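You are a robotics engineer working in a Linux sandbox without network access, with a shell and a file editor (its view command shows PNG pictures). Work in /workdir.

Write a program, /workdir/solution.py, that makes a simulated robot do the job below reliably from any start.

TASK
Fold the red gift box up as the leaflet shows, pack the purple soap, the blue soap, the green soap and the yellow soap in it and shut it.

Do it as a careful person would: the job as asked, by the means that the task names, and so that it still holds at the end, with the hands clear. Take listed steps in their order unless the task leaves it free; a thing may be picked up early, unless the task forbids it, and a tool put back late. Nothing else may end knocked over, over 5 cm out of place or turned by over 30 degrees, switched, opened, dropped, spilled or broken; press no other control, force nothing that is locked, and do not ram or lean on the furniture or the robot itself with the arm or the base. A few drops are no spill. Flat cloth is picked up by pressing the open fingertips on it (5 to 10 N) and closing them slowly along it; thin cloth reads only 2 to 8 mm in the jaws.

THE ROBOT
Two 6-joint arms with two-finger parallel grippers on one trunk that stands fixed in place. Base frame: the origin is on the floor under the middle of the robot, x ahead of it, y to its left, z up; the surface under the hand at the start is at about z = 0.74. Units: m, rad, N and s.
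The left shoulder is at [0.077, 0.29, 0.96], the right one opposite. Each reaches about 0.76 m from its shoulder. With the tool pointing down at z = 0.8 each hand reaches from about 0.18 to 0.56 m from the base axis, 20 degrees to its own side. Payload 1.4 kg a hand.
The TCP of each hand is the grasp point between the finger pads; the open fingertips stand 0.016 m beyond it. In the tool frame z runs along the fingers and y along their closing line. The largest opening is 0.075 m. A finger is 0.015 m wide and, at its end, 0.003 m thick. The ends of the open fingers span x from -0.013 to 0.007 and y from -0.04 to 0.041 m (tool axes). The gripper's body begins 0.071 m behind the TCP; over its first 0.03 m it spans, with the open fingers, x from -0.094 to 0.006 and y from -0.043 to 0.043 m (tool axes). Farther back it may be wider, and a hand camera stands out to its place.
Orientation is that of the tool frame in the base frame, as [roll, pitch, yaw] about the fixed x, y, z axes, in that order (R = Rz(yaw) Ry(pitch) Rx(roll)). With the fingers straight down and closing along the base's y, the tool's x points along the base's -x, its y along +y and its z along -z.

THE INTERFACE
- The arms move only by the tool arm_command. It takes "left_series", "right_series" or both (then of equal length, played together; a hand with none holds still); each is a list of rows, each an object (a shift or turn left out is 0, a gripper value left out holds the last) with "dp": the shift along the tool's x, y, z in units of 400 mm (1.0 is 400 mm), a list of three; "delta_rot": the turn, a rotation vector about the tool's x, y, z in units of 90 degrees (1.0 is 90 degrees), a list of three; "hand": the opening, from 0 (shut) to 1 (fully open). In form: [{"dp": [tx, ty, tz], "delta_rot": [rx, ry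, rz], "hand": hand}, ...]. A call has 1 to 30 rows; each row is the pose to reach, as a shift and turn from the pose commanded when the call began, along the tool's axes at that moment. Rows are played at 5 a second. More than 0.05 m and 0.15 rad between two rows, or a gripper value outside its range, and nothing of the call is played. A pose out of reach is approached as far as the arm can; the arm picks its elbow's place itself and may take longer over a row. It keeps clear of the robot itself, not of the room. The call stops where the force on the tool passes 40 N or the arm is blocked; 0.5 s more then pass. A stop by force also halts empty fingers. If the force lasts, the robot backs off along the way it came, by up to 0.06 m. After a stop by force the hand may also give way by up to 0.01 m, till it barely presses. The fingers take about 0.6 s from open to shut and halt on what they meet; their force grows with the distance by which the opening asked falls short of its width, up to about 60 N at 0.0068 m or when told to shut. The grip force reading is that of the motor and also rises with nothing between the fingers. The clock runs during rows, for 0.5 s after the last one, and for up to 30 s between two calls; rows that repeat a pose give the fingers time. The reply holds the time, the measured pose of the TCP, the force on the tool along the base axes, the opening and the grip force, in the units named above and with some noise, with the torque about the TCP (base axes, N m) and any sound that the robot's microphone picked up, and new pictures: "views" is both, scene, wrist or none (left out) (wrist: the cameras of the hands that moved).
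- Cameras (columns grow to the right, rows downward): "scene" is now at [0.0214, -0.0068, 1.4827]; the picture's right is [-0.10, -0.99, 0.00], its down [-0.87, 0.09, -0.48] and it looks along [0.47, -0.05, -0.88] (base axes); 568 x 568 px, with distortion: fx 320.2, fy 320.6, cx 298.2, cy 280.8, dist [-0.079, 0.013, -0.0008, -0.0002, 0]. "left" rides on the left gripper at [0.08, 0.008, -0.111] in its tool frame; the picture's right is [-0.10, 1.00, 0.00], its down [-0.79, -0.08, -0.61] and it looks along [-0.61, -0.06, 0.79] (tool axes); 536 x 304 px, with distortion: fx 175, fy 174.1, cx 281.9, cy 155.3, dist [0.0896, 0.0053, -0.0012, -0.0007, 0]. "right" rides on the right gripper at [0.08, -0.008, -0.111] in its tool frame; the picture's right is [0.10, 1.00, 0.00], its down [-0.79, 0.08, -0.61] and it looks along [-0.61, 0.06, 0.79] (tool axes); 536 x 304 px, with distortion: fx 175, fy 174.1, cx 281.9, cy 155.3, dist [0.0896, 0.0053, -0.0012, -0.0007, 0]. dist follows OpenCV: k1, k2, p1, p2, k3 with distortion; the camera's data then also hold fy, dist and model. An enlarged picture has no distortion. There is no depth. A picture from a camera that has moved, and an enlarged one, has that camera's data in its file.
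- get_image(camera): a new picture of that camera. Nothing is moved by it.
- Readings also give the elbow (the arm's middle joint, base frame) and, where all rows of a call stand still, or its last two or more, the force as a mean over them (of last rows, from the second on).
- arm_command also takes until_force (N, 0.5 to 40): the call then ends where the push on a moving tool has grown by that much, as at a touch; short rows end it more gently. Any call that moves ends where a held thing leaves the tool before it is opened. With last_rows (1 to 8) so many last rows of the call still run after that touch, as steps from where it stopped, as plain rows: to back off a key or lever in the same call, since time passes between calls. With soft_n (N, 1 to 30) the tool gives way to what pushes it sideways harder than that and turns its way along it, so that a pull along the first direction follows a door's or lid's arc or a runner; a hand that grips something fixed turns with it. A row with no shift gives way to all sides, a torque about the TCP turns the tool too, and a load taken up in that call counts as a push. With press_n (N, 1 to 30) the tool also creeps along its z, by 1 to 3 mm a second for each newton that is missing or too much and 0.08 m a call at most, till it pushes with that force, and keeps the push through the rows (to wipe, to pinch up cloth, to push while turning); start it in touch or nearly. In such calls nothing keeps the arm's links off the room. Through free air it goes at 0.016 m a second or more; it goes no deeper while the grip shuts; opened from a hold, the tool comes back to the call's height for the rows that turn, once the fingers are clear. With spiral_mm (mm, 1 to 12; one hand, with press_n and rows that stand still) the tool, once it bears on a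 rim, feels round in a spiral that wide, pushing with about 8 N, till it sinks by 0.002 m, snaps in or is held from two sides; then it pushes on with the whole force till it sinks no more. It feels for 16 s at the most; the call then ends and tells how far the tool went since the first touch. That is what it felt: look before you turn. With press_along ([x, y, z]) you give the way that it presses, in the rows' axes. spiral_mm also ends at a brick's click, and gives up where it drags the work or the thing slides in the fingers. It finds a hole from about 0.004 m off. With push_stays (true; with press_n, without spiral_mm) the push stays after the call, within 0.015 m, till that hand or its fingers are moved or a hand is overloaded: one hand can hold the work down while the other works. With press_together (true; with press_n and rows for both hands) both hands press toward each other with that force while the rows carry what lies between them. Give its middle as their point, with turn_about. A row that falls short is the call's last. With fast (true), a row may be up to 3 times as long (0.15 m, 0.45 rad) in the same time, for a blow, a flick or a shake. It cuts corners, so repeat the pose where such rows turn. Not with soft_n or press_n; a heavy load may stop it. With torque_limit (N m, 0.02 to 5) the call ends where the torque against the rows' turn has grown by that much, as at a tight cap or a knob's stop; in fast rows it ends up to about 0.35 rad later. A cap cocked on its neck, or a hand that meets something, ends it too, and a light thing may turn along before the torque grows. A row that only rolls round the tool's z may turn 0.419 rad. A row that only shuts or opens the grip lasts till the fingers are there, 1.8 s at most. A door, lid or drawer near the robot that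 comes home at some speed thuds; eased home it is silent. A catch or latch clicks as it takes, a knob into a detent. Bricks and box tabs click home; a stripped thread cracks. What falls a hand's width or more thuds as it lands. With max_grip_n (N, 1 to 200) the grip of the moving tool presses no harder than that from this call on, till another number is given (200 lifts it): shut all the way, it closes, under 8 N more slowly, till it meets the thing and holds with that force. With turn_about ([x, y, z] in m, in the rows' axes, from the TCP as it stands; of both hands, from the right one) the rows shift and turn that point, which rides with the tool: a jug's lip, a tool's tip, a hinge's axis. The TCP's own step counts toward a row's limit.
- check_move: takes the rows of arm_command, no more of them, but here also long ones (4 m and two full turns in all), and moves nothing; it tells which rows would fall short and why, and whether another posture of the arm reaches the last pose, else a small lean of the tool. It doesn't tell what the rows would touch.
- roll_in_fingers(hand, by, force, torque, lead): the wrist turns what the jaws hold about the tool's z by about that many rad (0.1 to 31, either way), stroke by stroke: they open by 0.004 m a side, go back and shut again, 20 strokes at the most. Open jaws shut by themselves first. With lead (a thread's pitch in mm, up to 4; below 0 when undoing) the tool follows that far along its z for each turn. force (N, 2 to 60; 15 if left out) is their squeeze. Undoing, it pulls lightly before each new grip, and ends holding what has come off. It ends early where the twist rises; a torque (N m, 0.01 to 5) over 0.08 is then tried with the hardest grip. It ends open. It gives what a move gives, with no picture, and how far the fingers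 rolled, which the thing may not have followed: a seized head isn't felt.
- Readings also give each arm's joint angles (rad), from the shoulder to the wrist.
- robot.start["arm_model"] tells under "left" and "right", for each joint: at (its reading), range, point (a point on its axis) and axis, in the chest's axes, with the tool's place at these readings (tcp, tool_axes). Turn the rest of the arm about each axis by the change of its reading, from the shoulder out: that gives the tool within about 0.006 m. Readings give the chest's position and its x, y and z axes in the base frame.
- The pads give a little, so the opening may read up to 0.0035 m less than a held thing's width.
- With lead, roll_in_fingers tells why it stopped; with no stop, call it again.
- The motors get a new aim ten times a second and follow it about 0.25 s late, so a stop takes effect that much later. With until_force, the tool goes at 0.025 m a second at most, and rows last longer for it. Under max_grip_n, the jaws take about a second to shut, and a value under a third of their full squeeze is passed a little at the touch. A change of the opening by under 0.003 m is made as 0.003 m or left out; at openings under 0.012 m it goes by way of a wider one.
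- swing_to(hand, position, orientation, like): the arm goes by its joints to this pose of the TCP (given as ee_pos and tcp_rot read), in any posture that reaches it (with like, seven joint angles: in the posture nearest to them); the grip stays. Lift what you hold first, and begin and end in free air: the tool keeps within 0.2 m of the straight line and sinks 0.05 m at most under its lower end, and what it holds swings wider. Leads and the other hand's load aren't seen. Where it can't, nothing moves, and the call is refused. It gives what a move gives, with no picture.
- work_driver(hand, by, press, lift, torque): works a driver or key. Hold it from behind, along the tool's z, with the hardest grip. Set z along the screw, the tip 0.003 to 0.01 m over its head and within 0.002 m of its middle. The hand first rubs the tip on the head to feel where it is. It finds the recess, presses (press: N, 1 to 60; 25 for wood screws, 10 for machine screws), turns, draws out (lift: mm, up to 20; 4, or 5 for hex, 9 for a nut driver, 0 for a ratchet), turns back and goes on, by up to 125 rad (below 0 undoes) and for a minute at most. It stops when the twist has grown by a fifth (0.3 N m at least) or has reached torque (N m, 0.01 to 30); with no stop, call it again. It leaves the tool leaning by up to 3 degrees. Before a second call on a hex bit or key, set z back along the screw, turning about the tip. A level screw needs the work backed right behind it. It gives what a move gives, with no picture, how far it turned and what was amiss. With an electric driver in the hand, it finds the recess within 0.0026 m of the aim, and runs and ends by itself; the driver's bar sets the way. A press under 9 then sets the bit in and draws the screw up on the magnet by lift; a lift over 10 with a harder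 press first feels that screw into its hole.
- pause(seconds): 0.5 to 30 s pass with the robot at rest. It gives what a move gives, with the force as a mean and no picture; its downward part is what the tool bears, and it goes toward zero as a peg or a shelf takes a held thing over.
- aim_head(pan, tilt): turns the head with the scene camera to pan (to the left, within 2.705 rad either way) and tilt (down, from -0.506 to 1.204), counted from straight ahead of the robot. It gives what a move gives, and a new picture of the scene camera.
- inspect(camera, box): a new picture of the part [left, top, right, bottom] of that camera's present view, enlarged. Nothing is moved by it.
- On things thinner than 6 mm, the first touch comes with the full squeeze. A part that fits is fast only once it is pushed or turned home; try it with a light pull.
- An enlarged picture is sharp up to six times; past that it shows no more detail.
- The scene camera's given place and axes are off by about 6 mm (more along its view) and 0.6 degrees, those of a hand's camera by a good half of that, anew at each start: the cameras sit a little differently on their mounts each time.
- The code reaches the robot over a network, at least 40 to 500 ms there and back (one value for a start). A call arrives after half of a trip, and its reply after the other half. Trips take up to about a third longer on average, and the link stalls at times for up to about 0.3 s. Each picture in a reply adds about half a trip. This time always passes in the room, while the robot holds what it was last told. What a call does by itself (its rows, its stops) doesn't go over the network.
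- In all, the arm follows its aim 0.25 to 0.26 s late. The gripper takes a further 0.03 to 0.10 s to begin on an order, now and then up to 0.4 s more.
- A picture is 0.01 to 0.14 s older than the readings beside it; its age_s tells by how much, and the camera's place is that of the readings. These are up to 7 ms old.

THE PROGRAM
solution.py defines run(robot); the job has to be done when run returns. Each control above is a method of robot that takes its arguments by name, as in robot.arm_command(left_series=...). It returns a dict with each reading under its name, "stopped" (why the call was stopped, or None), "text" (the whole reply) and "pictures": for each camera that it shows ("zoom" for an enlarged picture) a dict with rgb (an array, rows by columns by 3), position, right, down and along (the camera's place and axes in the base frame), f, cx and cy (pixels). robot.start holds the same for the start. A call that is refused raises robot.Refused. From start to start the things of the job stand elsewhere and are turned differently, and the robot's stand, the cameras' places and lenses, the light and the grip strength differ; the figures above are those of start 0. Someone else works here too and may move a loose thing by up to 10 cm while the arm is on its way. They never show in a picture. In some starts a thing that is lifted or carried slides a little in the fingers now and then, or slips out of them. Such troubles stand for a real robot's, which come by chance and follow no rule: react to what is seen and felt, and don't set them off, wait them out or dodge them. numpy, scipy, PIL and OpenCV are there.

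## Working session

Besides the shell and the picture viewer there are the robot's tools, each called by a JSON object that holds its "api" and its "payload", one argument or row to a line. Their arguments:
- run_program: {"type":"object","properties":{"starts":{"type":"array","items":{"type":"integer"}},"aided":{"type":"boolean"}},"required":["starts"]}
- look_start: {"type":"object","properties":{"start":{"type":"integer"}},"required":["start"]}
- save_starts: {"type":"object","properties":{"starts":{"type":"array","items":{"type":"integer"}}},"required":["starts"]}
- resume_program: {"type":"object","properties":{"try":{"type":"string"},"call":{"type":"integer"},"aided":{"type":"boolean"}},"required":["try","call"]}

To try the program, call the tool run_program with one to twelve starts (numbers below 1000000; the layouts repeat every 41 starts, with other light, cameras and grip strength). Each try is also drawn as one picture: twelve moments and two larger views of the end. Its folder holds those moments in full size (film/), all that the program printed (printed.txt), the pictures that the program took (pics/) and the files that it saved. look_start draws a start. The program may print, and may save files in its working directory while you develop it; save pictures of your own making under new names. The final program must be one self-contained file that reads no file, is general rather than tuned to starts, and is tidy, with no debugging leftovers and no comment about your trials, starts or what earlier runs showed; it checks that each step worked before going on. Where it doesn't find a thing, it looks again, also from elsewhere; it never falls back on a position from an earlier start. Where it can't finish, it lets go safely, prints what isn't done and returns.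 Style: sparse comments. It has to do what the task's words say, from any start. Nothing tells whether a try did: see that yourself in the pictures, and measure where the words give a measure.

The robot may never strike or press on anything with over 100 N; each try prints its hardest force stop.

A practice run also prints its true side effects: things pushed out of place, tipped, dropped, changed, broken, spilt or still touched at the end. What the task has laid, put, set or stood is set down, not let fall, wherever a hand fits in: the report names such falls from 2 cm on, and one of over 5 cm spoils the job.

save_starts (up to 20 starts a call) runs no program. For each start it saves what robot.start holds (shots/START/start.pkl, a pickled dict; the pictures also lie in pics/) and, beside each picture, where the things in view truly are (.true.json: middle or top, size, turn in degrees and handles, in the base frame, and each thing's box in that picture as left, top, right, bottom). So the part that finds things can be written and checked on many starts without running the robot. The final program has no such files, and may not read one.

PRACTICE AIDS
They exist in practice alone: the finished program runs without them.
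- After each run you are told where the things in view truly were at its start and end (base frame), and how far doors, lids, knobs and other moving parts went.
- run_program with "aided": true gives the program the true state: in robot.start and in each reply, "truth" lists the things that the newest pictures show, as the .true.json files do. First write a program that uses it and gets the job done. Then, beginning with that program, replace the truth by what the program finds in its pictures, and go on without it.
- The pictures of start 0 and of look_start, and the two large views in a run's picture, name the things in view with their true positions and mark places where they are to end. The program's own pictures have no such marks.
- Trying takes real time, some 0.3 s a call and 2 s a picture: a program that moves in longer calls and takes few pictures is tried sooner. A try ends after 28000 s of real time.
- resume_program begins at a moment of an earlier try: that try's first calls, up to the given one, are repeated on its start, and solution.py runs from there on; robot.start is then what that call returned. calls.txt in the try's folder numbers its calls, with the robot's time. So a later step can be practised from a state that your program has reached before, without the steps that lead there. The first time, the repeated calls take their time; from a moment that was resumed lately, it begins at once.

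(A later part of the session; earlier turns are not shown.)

```bash
cd /workdir; cat src/i_plan.py src/j_eyes.py src/g_rig.py
```

```text
AMPLE, GOOD = 15, 5
BULK = np.r_[N_FINGERS - 4, N_FINGERS + np.array([1, 7, 9, 10]), N_HAND + np.array([0, 2, 4, 6])]


def loads_at(place, loads):
    return np.concatenate([loads[..., :3] @ place[:3, :3].T, loads[..., 3:] @ place[:3, :3].T], -1)


def in_reach(rig, hand, path, place, steps):
    """The ways of a path that the hand can reach: their numbers, merits, postures and postures to ask for."""
    arm = rig.arm[hand]
    poses = place @ path.poses[:, steps]
    q = arm.solve(poses)
    off_edge = np.where(poses[..., 2, 3] < TABLE + 0.012, rig.room.depth(poses[..., :3, 3]) / MM - 8, 99)
    merit = np.minimum(path.spare, np.minimum(leeway(arm.asked(q)), off_edge).min(1))
    ways = np.flatnonzero(merit > 0)
    q = q[ways]
    asked = q + give(hand, q, loads_at(place, path.loads[ways][:, steps]))
    strain = np.linalg.norm((arm.at(asked) - poses[ways])[..., :3, 3], axis=-1)
    # A tightly folded arm reads its force badly.
    unfolded = np.where(path.loads[ways][:, steps, 2] < -10, (2.7 - q[..., 2]) * 25, 99)
    ease = np.minimum.reduce([leeway(arm.asked(asked)), (0.095 - strain) * 500, unfolded])
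    return ways, np.minimum(merit[ways], ease.min(1)), q, asked


def in_the_clear(rig, hand, path, place, steps, most, soaps, moving=()):
    """The best of those ways, rated also for what the arm might run into, with their spheres."""
    ways, merit, q, asked = in_reach(rig, hand, path, place, steps)
    wrist = links(hand, q)[0] @ np.r_[WRIST, 1]
    near = np.minimum(distances(wrist[..., :3], rig.room.fixtures + ROBOT_BLOCKS).min(1) / MM - 40, merit)
    best = np.argsort(-np.minimum(near, AMPLE) - 0.3 * path.liking[ways])[:most]
    best = best[near[best] > 0]
    ways, merit = ways[best], merit[best]
    true, asked = (spheres(hand, p[best], path.openings[steps]) for p in (q, asked))
    spare = np.minimum.reduce([rig.room.off_fixtures(true), off_itself(true), off_itself(asked) + 0.003])
    if soaps:
        spare = np.minimum(spare, 2 * off_things(true, soaps, False))
    for i, step in enumerate(steps):
        arm = true[:, i, N_HAND:] - place[:3, 3]
        blocks = [TOP] + path.boxes[step].blocks(moving)
        spare[:, i] = np.minimum(spare[:, i], (distances(arm @ place[:3, :3], blocks) - LINK_RADII - 0.008).min(-1))
    merit = np.minimum(merit, spare.min(1) / MM)
    return tuple(v[merit > 0] for v in (ways, merit, true, asked))


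def box_fits(room, corners, place):
    """Millimetres between the box and the fixtures, or by which it is safely on the table."""
    clear = distances(apply(place, corners), room.fixtures + ROBOT_BLOCKS[1:]).min() / MM
    return min(clear, room.depth(place[:3, 3]) / MM - 75)


def best_pair(liking, merit, arms, i, j, rounds):
    """Of the pairs of ways i and j, the best once the room between the arms is counted in."""
    (true_a, asked_a), (true_b, asked_b) = arms
    merit = np.minimum(merit, apart(asked_a[:, :, BULK][i], RADII[BULK], asked_b[:, :, BULK][j], RADII[BULK]).min(1) / MM - 11)
    order = np.argsort(-(merit + liking))
    order, best = order[merit[order] > 0], (-9, 0)
    for k in np.array_split(order[:20 * rounds], rounds):
        if not len(k) or merit[k[0]] + liking[k[0]] < best[0] + 1:
            break
        for P, Q, margin in ((true_a, true_b, 8), (asked_a, asked_b, 5)):
            merit[k] = np.minimum(merit[k], apart(P[i[k]], RADII, Q[j[k]], RADII).min(1) / MM - margin)
        best = max(best, max(zip(np.where(merit[k] > 0, merit[k] + liking[k], -9), k)))
    return best


def best_way(rig, job, place, soaps=(), thorough=False):
    """Score, working hand, and the numbers of its way and of the helper's."""
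    best = (-9, None, 0, 0)
    limit = min(AMPLE, box_fits(rig.room, job.corners, place))
    steps = np.union1d(spaced(len(job.work.boxes), 24), job.keys) if thorough else job.keys
    care = 3 if thorough else 1
    for hand in SIDE if limit > 0 else ():
        a, merit_a, *arm_a = in_the_clear(rig, hand, job.work, place, steps, 30 * care, soaps, job.moving)
        if not len(a) or (np.minimum(merit_a, limit) + job.work.liking[a]).max() < best[0]:
            continue
        b, merit_b, *arm_b = in_the_clear(rig, OTHER[hand], job.helper, place, steps, 80 * care, soaps)
        i, j = np.nonzero(np.abs(job.work.line[a, None] - job.helper.line[b]) < 0.025)
        liking = job.work.liking[a[i]] + job.helper.liking[b[j]]
        merit = np.minimum(np.minimum(merit_a[i], merit_b[j]), limit)
        keep = np.argsort(-(merit + liking))[:900 * care]
        i, j = i[keep], j[keep]
        score, k = best_pair(liking[keep], merit[keep], (arm_a, arm_b), i, j, 4 * care ** 2)
        if score > best[0]:
            best = (score, hand, a[i[k]], b[j[k]])
    return best


def places_around(room, box, turnable):
    """Places for the box on a grid over the table, and what it costs to get there."""
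    start = apply(inv(room.edge), box.T[:3, 3])
    square = np.arctan2(-room.edge[1, 0], -room.edge[0, 0])
    square += np.pi * (abs(wrap(box.yaw - square)) > np.pi / 2)
    yaws = square + np.arange(-45, 46, 11.25) * DEG if turnable else [box.yaw]
    depth, along, yaw = every(np.arange(0.095, 0.31, 0.025), start[1] + np.arange(-8, 9) * 0.045, yaws)
    places = pose(apply(room.edge, np.c_[depth, along, 0 * depth]) * [1, 1, 0], turn(yaw[:, None] * UP))
    cost = np.hypot(depth - start[0], along - start[1]) / 0.06 + np.abs(wrap(yaw - box.yaw)) / 0.5
    near = np.linalg.norm(places[:, :2, 3] - [0.25, 0], axis=1) < 0.48
    return places[near], cost[near]


def find_place(rig, jobs, box, soaps=(), allowed=None):
    """The place that suits the next job, and as many as can be of those after it."""
    places, cost = places_around(rig.room, box, can_turn(box))
    value = np.full(len(places), -99.0)
    for k in np.argsort(cost):
        if cost[k] > 10 + 3 * min(len(jobs) - 1, 3) - value.max():
            break
        if allowed and not allowed(places[k]):
            continue
        score = best_way(rig, jobs[0], places[k], soaps)[0]
        value[k] = min(score, 10) - cost[k] - 20 * (score < 0)
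        for job in jobs[1:4] if score > 4 and value[k] + 9 > value.max() else ():
            if best_way(rig, job, places[k], soaps)[0] < GOOD + 1:
                break
            value[k] += 3
    best = (-99, None)
    for k in np.argsort(-value)[:12]:
        if value[k] < max(best[0], -25):
            break
        quick, sure = (min(best_way(rig, jobs[0], places[k], soaps, thorough)[0], 10) for thorough in (False, True))
        if sure > 0 and value[k] + sure - quick > best[0]:
            best = (value[k] + sure - quick, places[k])
    return best[1]


def can_turn(box):
    return any(55 < box.angles[name] < 110 for name in ("side+", "side-"))
def view_of(rig, camera, picture=None):
    picture = picture or rig.call("get_image", camera=camera)["pictures"][camera]
    T = rig.arm[camera].camera(rig.arm[camera].read(rig.reply)) if camera in SIDE else camera_pose(picture) @ rig.skew
    return View(picture, T, rig.white[camera], rig.balls()).cover(*rig.room.leaflet)


def close_view(rig, P):
    """An enlarged picture of these points from the head's camera."""
    pixels = rig.scene.project(P)
    low, high = pixels.min(0), pixels.max(0)
    half = np.clip((high - low).max() / 2 + 18, 48, rig.scene.size.min() / 2)
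    middle = np.clip((low + high) / 2, half, rig.scene.size - half)
    reply = rig.call("inspect", camera="scene", box=np.r_[middle - half, middle + half].astype(int).tolist())
    return view_of(rig, "scene", reply["pictures"]["zoom"])


def survey(rig):
    """Finds the blank, the table and the leaflet, and sets the head's camera right by the blank."""
    for hand in SIDE:
        for way in (rig.posture(hand)[0], -1.4):
            rig.travel(hand, rig.arm[hand].at([way, -0.45, 1.8, 1.42, np.pi / 2, 0]))
    pan, tilt = rig.robot.start["head pan, tilt"]
    for swing in (0, 0.45, -0.45, 0.9, -0.9):
        if swing:
            rig.call("aim_head", pan=pan + swing, tilt=tilt)
        rig.scene = view_of(rig, "scene")
        match = red_in(rig.scene)
        box = fit_box(match, search_box(rig.scene, Box(HOME), np.arange(72) * 5 * DEG), {}, (8, 4, 2, 1))
        if match.misfit(match.drawings(box)) < 0.3:
            break
    else:
        raise Failed("the red gift box is not to be seen")
    view = close_view(rig, box.corners())
    rig.skew = inv(view.T) @ fit_camera(view, box, 0.008, 0.01, (4, 2, 1, 1))[0]
    rig.box, rig.scene.T, room = box, rig.scene.T @ rig.skew, rig.room
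    foot = find_leaflet(rig.scene, box, room, find_table(rig.scene, box, room))
    room.leaflet = [leaflet_block(foot, 0.02)]
    room.fixtures = [leaflet_block(foot, 0.2), (room.edge @ pose([room.deep + 0.1, 0, 0]), np.array([0.1, 2, 2]))]


def see_box(rig, earlier=()):
    """Looks where the box is now, and how the panels stand whose earlier angles are given."""
    for attempt in range(3):
        rig.stand_aside()
        before = rig.box
        framed = np.r_[before.corners(), before.but(earlier).corners()]
        view = close_view(rig, framed)
        rig.last_look = framed, view.red + 1 - view.free
        rig.box, misfit = find_box(view.cover(*rig.room.soap_blocks()), before, earlier)
        if misfit > 0.45:
            rig.box = search_box(view_of(rig, "scene"), before, np.arange(72) * 5 * DEG)
        elif np.abs(gap(before.T, rig.box.T)[:2]).max() < 0.025:
            return
    if misfit > 0.45:
        raise Failed("the box is not to be seen as it should stand")


def box_still_there(rig):
    """Whether no red shows where the last look at the box found none."""
    framed, red = rig.last_look
    new = (close_view(rig, framed).red > 0.8) & (cv2.dilate(np.float32(red), np.ones((5, 5))) < 0.3)
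    return cv2.morphologyEx(np.uint8(new), cv2.MORPH_OPEN, np.ones((3, 3))).sum() < 150


def views_of_soaps(rig, missing):
    """Views that may show the missing soaps: where they were last, the whole table, and then from the hands."""
    room = rig.room
    if room.soaps:
        yield close_view(rig, np.concatenate([block_points(T, SOAP) for T in room.soaps.values()]))
    unseen = PLAN[::8, ::8].reshape(-1, 3)
    unseen = unseen[(room.depth(unseen) > 0) & (distances(unseen, room.fixtures) > 0.02)]
    for hand in (None, "left", "right", "left", "right"):
        if hand:
            spots = np.array([room.soaps[name][:3, 3] for name in missing if name in room.soaps] or unseen)
            poses, share = looks_at(rig, hand, spots, [0.35, 0, TABLE + 0.17], [0.25, 0.5, 0.06])
            if not len(poses) or not rig.travel(hand, poses[np.argmax(share + rig.rng.uniform(0, 0.2, len(share)))], JAWS):
                continue
            yield view_of(rig, hand)
            rig.stand_aside(hand)
        view = view_of(rig, "scene")
        spots = [T[:3, 3] for T, _ in (find_soap(view, name, rig.box, room) for name in missing) if T is not None]
        if spots:
            yield close_view(rig, np.concatenate([block_points(pose(p), SOAP) for p in spots]))


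def see_soaps(rig):
    missing, best = set(HUES), {}
    for count, view in enumerate(views_of_soaps(rig, missing)):
        view.cover(*[block for block in rig.box.blocks() if block[0][2, 3] > TABLE + 0.012 and abs(block[0][2, 2]) < 0.9])
        for name in sorted(missing):
            T, misfit = find_soap(view, name, rig.box, rig.room)
            if misfit < best.get(name, np.inf):
                rig.room.soaps[name], best[name] = T, misfit
            if best.get(name, np.inf) < 0.12 + 0.3 * count:
                missing.remove(name)
        if not missing:
            break
    if missing - set(best):
        raise Failed(f"the {min(missing - set(best))} soap is not to be seen")


def look(rig, earlier=()):
    see_box(rig, earlier)
    see_soaps(rig)


def soap_offset(rig, name, hand):
    """The small move that takes the soap from where it was seen to where the hand's camera has it; or None."""
    T = rig.room.soaps[name]
    seen, misfit = find_soap(view_of(rig, hand), name, rig.box, rig.room, T[:3, 3])
    if seen is None or np.linalg.norm(gap(T, seen)[:2]) > 0.022:
        return None
    d = gap(T, seen)
    return slid(T, [*d[:2], wrap(d[5], np.pi)]) @ inv(T) if misfit < 0.12 else np.eye(4)


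def looks_at(rig, hand, P, middle, spread):
    """Free poses of a hand over the table, and the share of these points that its camera takes in from each."""
    arm, view = rig.arm[hand], view_of(rig, hand)
    poses = pose(middle + rig.rng.uniform(-1, 1, (2500, 3)) * spread, leaning(rig.rng, 2500, 50))
    poses = poses[rig.merit(hand, poses, JAWS) > 20]
    pixels = np.array([view.project(P, T @ arm.mount) for T in poses]).reshape(len(poses), len(P), 2)
    return poses, (view.inside(pixels) & ~((pixels[..., 1] > 130) & (np.abs(pixels[..., 0] - 280) < 140))).mean(1)


def viewpoints(rig, hand, count):
    """Postures as unlike each other as can be from which the hand's camera sees much of the blank."""
    poses, share = looks_at(rig, hand, rim_of(rig.box), rig.box.point(0, 0, 120), [0.16, 0.2, 0.05])
    poses = poses[share > min(0.45, 0.7 * share.max())]
    Q = rig.arm[hand].solve(poses)
    chosen = [np.argmin(np.abs(Q - rig.posture(hand)).max(1))]
    while len(chosen) < count:
        chosen.append(np.argmax(np.linalg.norm((Q[:, None] - Q[chosen]) * [2, 2, 1, 1, 1, 0.6], axis=-1).min(1)))
    tour = chosen[:1]
    while len(tour) < len(set(chosen)):
        tour.append(min(set(chosen) - set(tour), key=lambda k: np.abs(Q[k] - Q[tour[-1]]).max()))
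    return poses[tour]


def calibrate(rig, hand):
    """Learns an arm's errors from how its camera sees the blank."""
    arm = rig.arm[hand]
    for attempt in range(3):
        arm.views, arm.errors = [], 0 * arm.errors
        for T in viewpoints(rig, hand, 10):
            rig.travel(hand, T, JAWS)
            view = view_of(rig, hand).cover(*rig.room.soap_blocks())
            seen, doubt = fit_camera(view, rig.box, 0.015, 0.06, (16, 16, 8, 8, 4, 2))
            if doubt < 0.002:
                arm.learn(arm.read(rig.reply), seen)
        rig.stand_aside(hand)
        if not box_still_there(rig):
            look(rig)
        elif len(arm.views) > 4:
            return
    raise Failed(f"the {hand} hand's camera does not show the blank well")
class Rig:
    """Moves the hands to true poses and keeps them clear of the room."""

    def __init__(self, robot):
        self.robot, self.reply = robot, robot.start
        self.arm = {hand: Arm(hand, robot.start) for hand in SIDE}
        self.asked = {hand: self.arm[hand].read(robot.start) for hand in SIDE}
        self.opening = {hand: robot.start[hand + "_opening"] for hand in SIDE}
        self.trim = {hand: np.zeros(3) for hand in SIDE}
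        self.room, self.box, self.clicks, self.halted = Room(), None, 0, set()
        self.white = {camera: white_of(picture) for camera, picture in robot.start["pictures"].items()}
        self.scene, self.skew, self.last_look = None, np.eye(4), None
        self.rng = np.random.default_rng(0)

    def call(self, name, **arguments):
        reply = getattr(self.robot, name)(**arguments)
        if "left_ee_pos" in reply:
            self.reply = reply
        self.clicks += reply["text"].count("click")
        return reply

    def where(self, hand):
        """A load bends the joints further than their readings show."""
        arm = self.arm[hand]
        read = arm.read(self.reply)
        bent = joints(hand, self.asked[hand]) - joints(hand, read)
        return arm.at(arm.solve(arm.true(read)) - UNSEEN_GIVE * bent)

    def aim(self, hand):
        return shifted(self.arm[hand].true(self.asked[hand]), -self.trim[hand])

    def posture(self, hand):
        return self.arm[hand].solve(self.where(hand))

    def width(self, hand):
        return self.reply[hand + "_opening"]

    def body(self, hand):
        return spheres(hand, self.posture(hand), self.width(hand))

    def balls(self):
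        return np.concatenate([np.c_[self.body(hand), RADII] for hand in SIDE])

    def loaded(self, hand, T, force, torque=(0, 0, 0)):
        """The pose to ask for so that the soft arm, standing at T, exerts this force and torque."""
        q = self.arm[hand].solve(T)
        return self.arm[hand].at(q + give(hand, q, np.concatenate(np.broadcast_arrays(force, torque), -1)))

    def force_for(self, hand, T, shift):
        """The change of force that moves the fingertips so far."""
        return np.linalg.solve((self.loaded(hand, T, 0.1 * np.eye(3)) - self.loaded(hand, T, 0 * UP))[:, :3, 3], 0.1 * shift)

    def rows(self, hand, steps):
        start, out = self.asked[hand] @ inv(TIP), []
        for T, opening in steps:
            step = inv(start) @ T @ inv(TIP)
            out.append({"dp": (step[:3, 3] / 0.4).tolist(), "delta_rot": (rotvec(step) / (np.pi / 2)).tolist(),
                        "hand": float(np.clip(opening / JAWS, 0, 1))})
        return out

    def play(self, paths, **options):
        """Plays lists of poses, or of (pose, opening), for one hand or both. Tells whether all went through."""
        steps = {hand: [(self.asked[hand], self.opening[hand])] for hand in paths}
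        for row in zip(*paths.values()):
            goals = {hand: item if isinstance(item, tuple) else (item, steps[hand][-1][1])
                     for hand, item in zip(paths, row)}
            ways = {hand: gap(steps[hand][-1][0], self.arm[hand].order(shifted(T, self.trim[hand])))
                    for hand, (T, _) in goals.items()}
            n = int(max(max(np.linalg.norm(d[:3]) / 0.046, np.linalg.norm(d[3:]) / 0.145) for d in ways.values())) + 1
            for hand, d in ways.items():
                steps[hand] += [(nudged(steps[hand][-1][0], d * (i + 1) / n), goals[hand][1]) for i in range(n)]
        first, tries = 1, 0
        while first < max(map(len, steps.values())):
            part = {hand: steps[hand][first:first + 30] for hand in paths}
            leads = {hand: between(self.asked[hand], part[hand][0][0], 0.047, 0.147) for hand in paths}
            extra = max(map(len, leads.values())) - 1
            for hand in paths:
                lead = [leads[hand][min(i, len(leads[hand]) - 1)] for i in range(extra)]
                part[hand] = ([(T, part[hand][0][1]) for T in lead] + part[hand])[:30]
            reply = self.call("arm_command", **{h + "_series": self.rows(h, part[h]) for h in paths}, **options)
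            cut = reply["stopped"] or "out of reach" in reply["text"] or "now the measured" in reply["text"]
            for hand in paths:
                self.asked[hand], self.opening[hand] = part[hand][-1]
                if cut:
                    self.asked[hand] = self.arm[hand].read(reply)
                    self.halted.add(hand)
            slip = re.search(r"row (\d+) [^\n]*held thing left", reply["text"])
            if slip and tries < 4:
                first, tries = first + max(0, int(slip[1]) - 1 - extra), tries + 1
            elif cut:
                return False
            else:
                first += 30 - extra
        return True

    def move(self, hand, T, opening=None, step=0.04, rest=0, **options):
        opening = self.opening[hand] if opening is None else opening
        path = between(self.aim(hand), T, step, min(step * 5, 0.14)) + [T] * rest
        return self.play({hand: [(T, opening) for T in path]}, **options)

    def merit(self, hand, poses, opening, box=None, alone=False, without=(), touching=False):
        """Millimetres of room to spare for each pose."""
        q = self.arm[hand].solve(poses)
        merit = leeway(self.arm[hand].asked(q))
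        able = merit > 0
        if not able.any():
            return merit
        others = [] if alone else [self.body(OTHER[hand])]
        spare = self.room.clearance(spheres(hand, q[able], opening), box or self.box, others, without, touching)
        merit[able] = np.minimum(merit[able], spare / MM)
        return merit

    def travel(self, hand, T, opening=None):
        """Goes to T by a clear way, and notes how far the arm sags there."""
        opening = self.opening[hand] if opening is None else opening
        arm, other = self.arm[hand], self.body(OTHER[hand])
        if hand in self.halted:
            # After a stop, only a reading in free air tells what the arm is now told.
            self.asked[hand], self.trim[hand] = arm.read(self.reply), np.zeros(3)
            self.halted.remove(hand)
        widest = max(opening, self.width(hand))
        start, goal = arm.solve(self.aim(hand)), arm.solve(T)

        def spare(q):
            P = spheres(hand, q, widest)
            ahead = dot(P[:, N_HAND + 2] - P[:, -1], unit(P[:, -1] - [0.06, 0.3 * SIDE[hand], 0.96]))
            return np.minimum(self.room.clearance(P, self.box, [other]), ahead - 0.06)

        for margin in (0.02, 0.008, 0.0):
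            way = find_way(start, goal, spare, margin, self.rng)
            if way:
                break
        else:
            raise Failed(f"there is no clear way for the {hand} hand")
        path = []
        for a, b in zip(way, way[1:]):
            poses = arm.at(np.linspace(a, b, 80))
            last = poses[0]
            for this, following in zip(poses, poses[1:]):
                d = gap(last, following)
                if np.linalg.norm(d[:3]) > 0.045 or np.linalg.norm(d[3:]) > 0.14:
                    path.append(this)
                    last = this
            path.append(poses[-1])
        self.trim[hand] *= UP
        arrived = self.play({hand: [(pose, opening) for pose in path]})
        if arrived:
            self.trim[hand] = np.clip(self.trim[hand] + (T - self.where(hand))[:3, 3], -0.012, 0.012) * UP
        return arrived

    def stand_aside(self, *hands):
        """Takes the hands where they hide least of the work from the head's camera."""
        sights = np.concatenate([self.box.corners()] + [np.tile(T[:3, 3], (5, 1)) for T in self.room.soaps.values()])
        for hand in hands or sorted(SIDE, key=lambda hand: -self.where(hand)[2, 3]):
            way, reach, z = every(np.arange(-10, 100, 15) * DEG, (0.16, 0.22, 0.28), (0.95, 1.02, 1.09))
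            out = np.c_[np.cos(way), SIDE[hand] * np.sin(way), 0 * way]
            poses = pose([0.06, 0.3 * SIDE[hand], 0] + out * reach[:, None] + UP * z[:, None], frame(-UP, -out))
            q = self.arm[hand].solve(poses)
            hides = [hidden(self.scene.T[:3, 3], sights, np.c_[P, RADII + 0.03]).mean() for P in spheres(hand, q, JAWS)]
            merit = self.merit(hand, poses, JAWS)
            value = np.minimum(merit, 15) - 200 * (merit < 2) - 100 * np.array(hides) - 9 * (np.abs(way) < 0.3)
            best = np.argmax(value - 4 * np.abs(q - self.posture(hand)).max(1))
            if np.abs(q[best] - self.posture(hand)).max() > 0.1:
                self.travel(hand, poses[best])

    def back_off(self, *hands):
        """Lets go and lifts the hands straight up from wherever they have got to."""
        for hand in hands:
            T = self.where(hand)
            opening = min(JAWS, self.width(hand) + 0.012) if self.width(hand) > 0.002 else 0
            self.play({hand: [(T, opening)] * 3 + [shifted(backed(T, d), 2 * d * UP) for d in (0.005, 0.012, 0.02)]},
                      max_grip_n=200)
```

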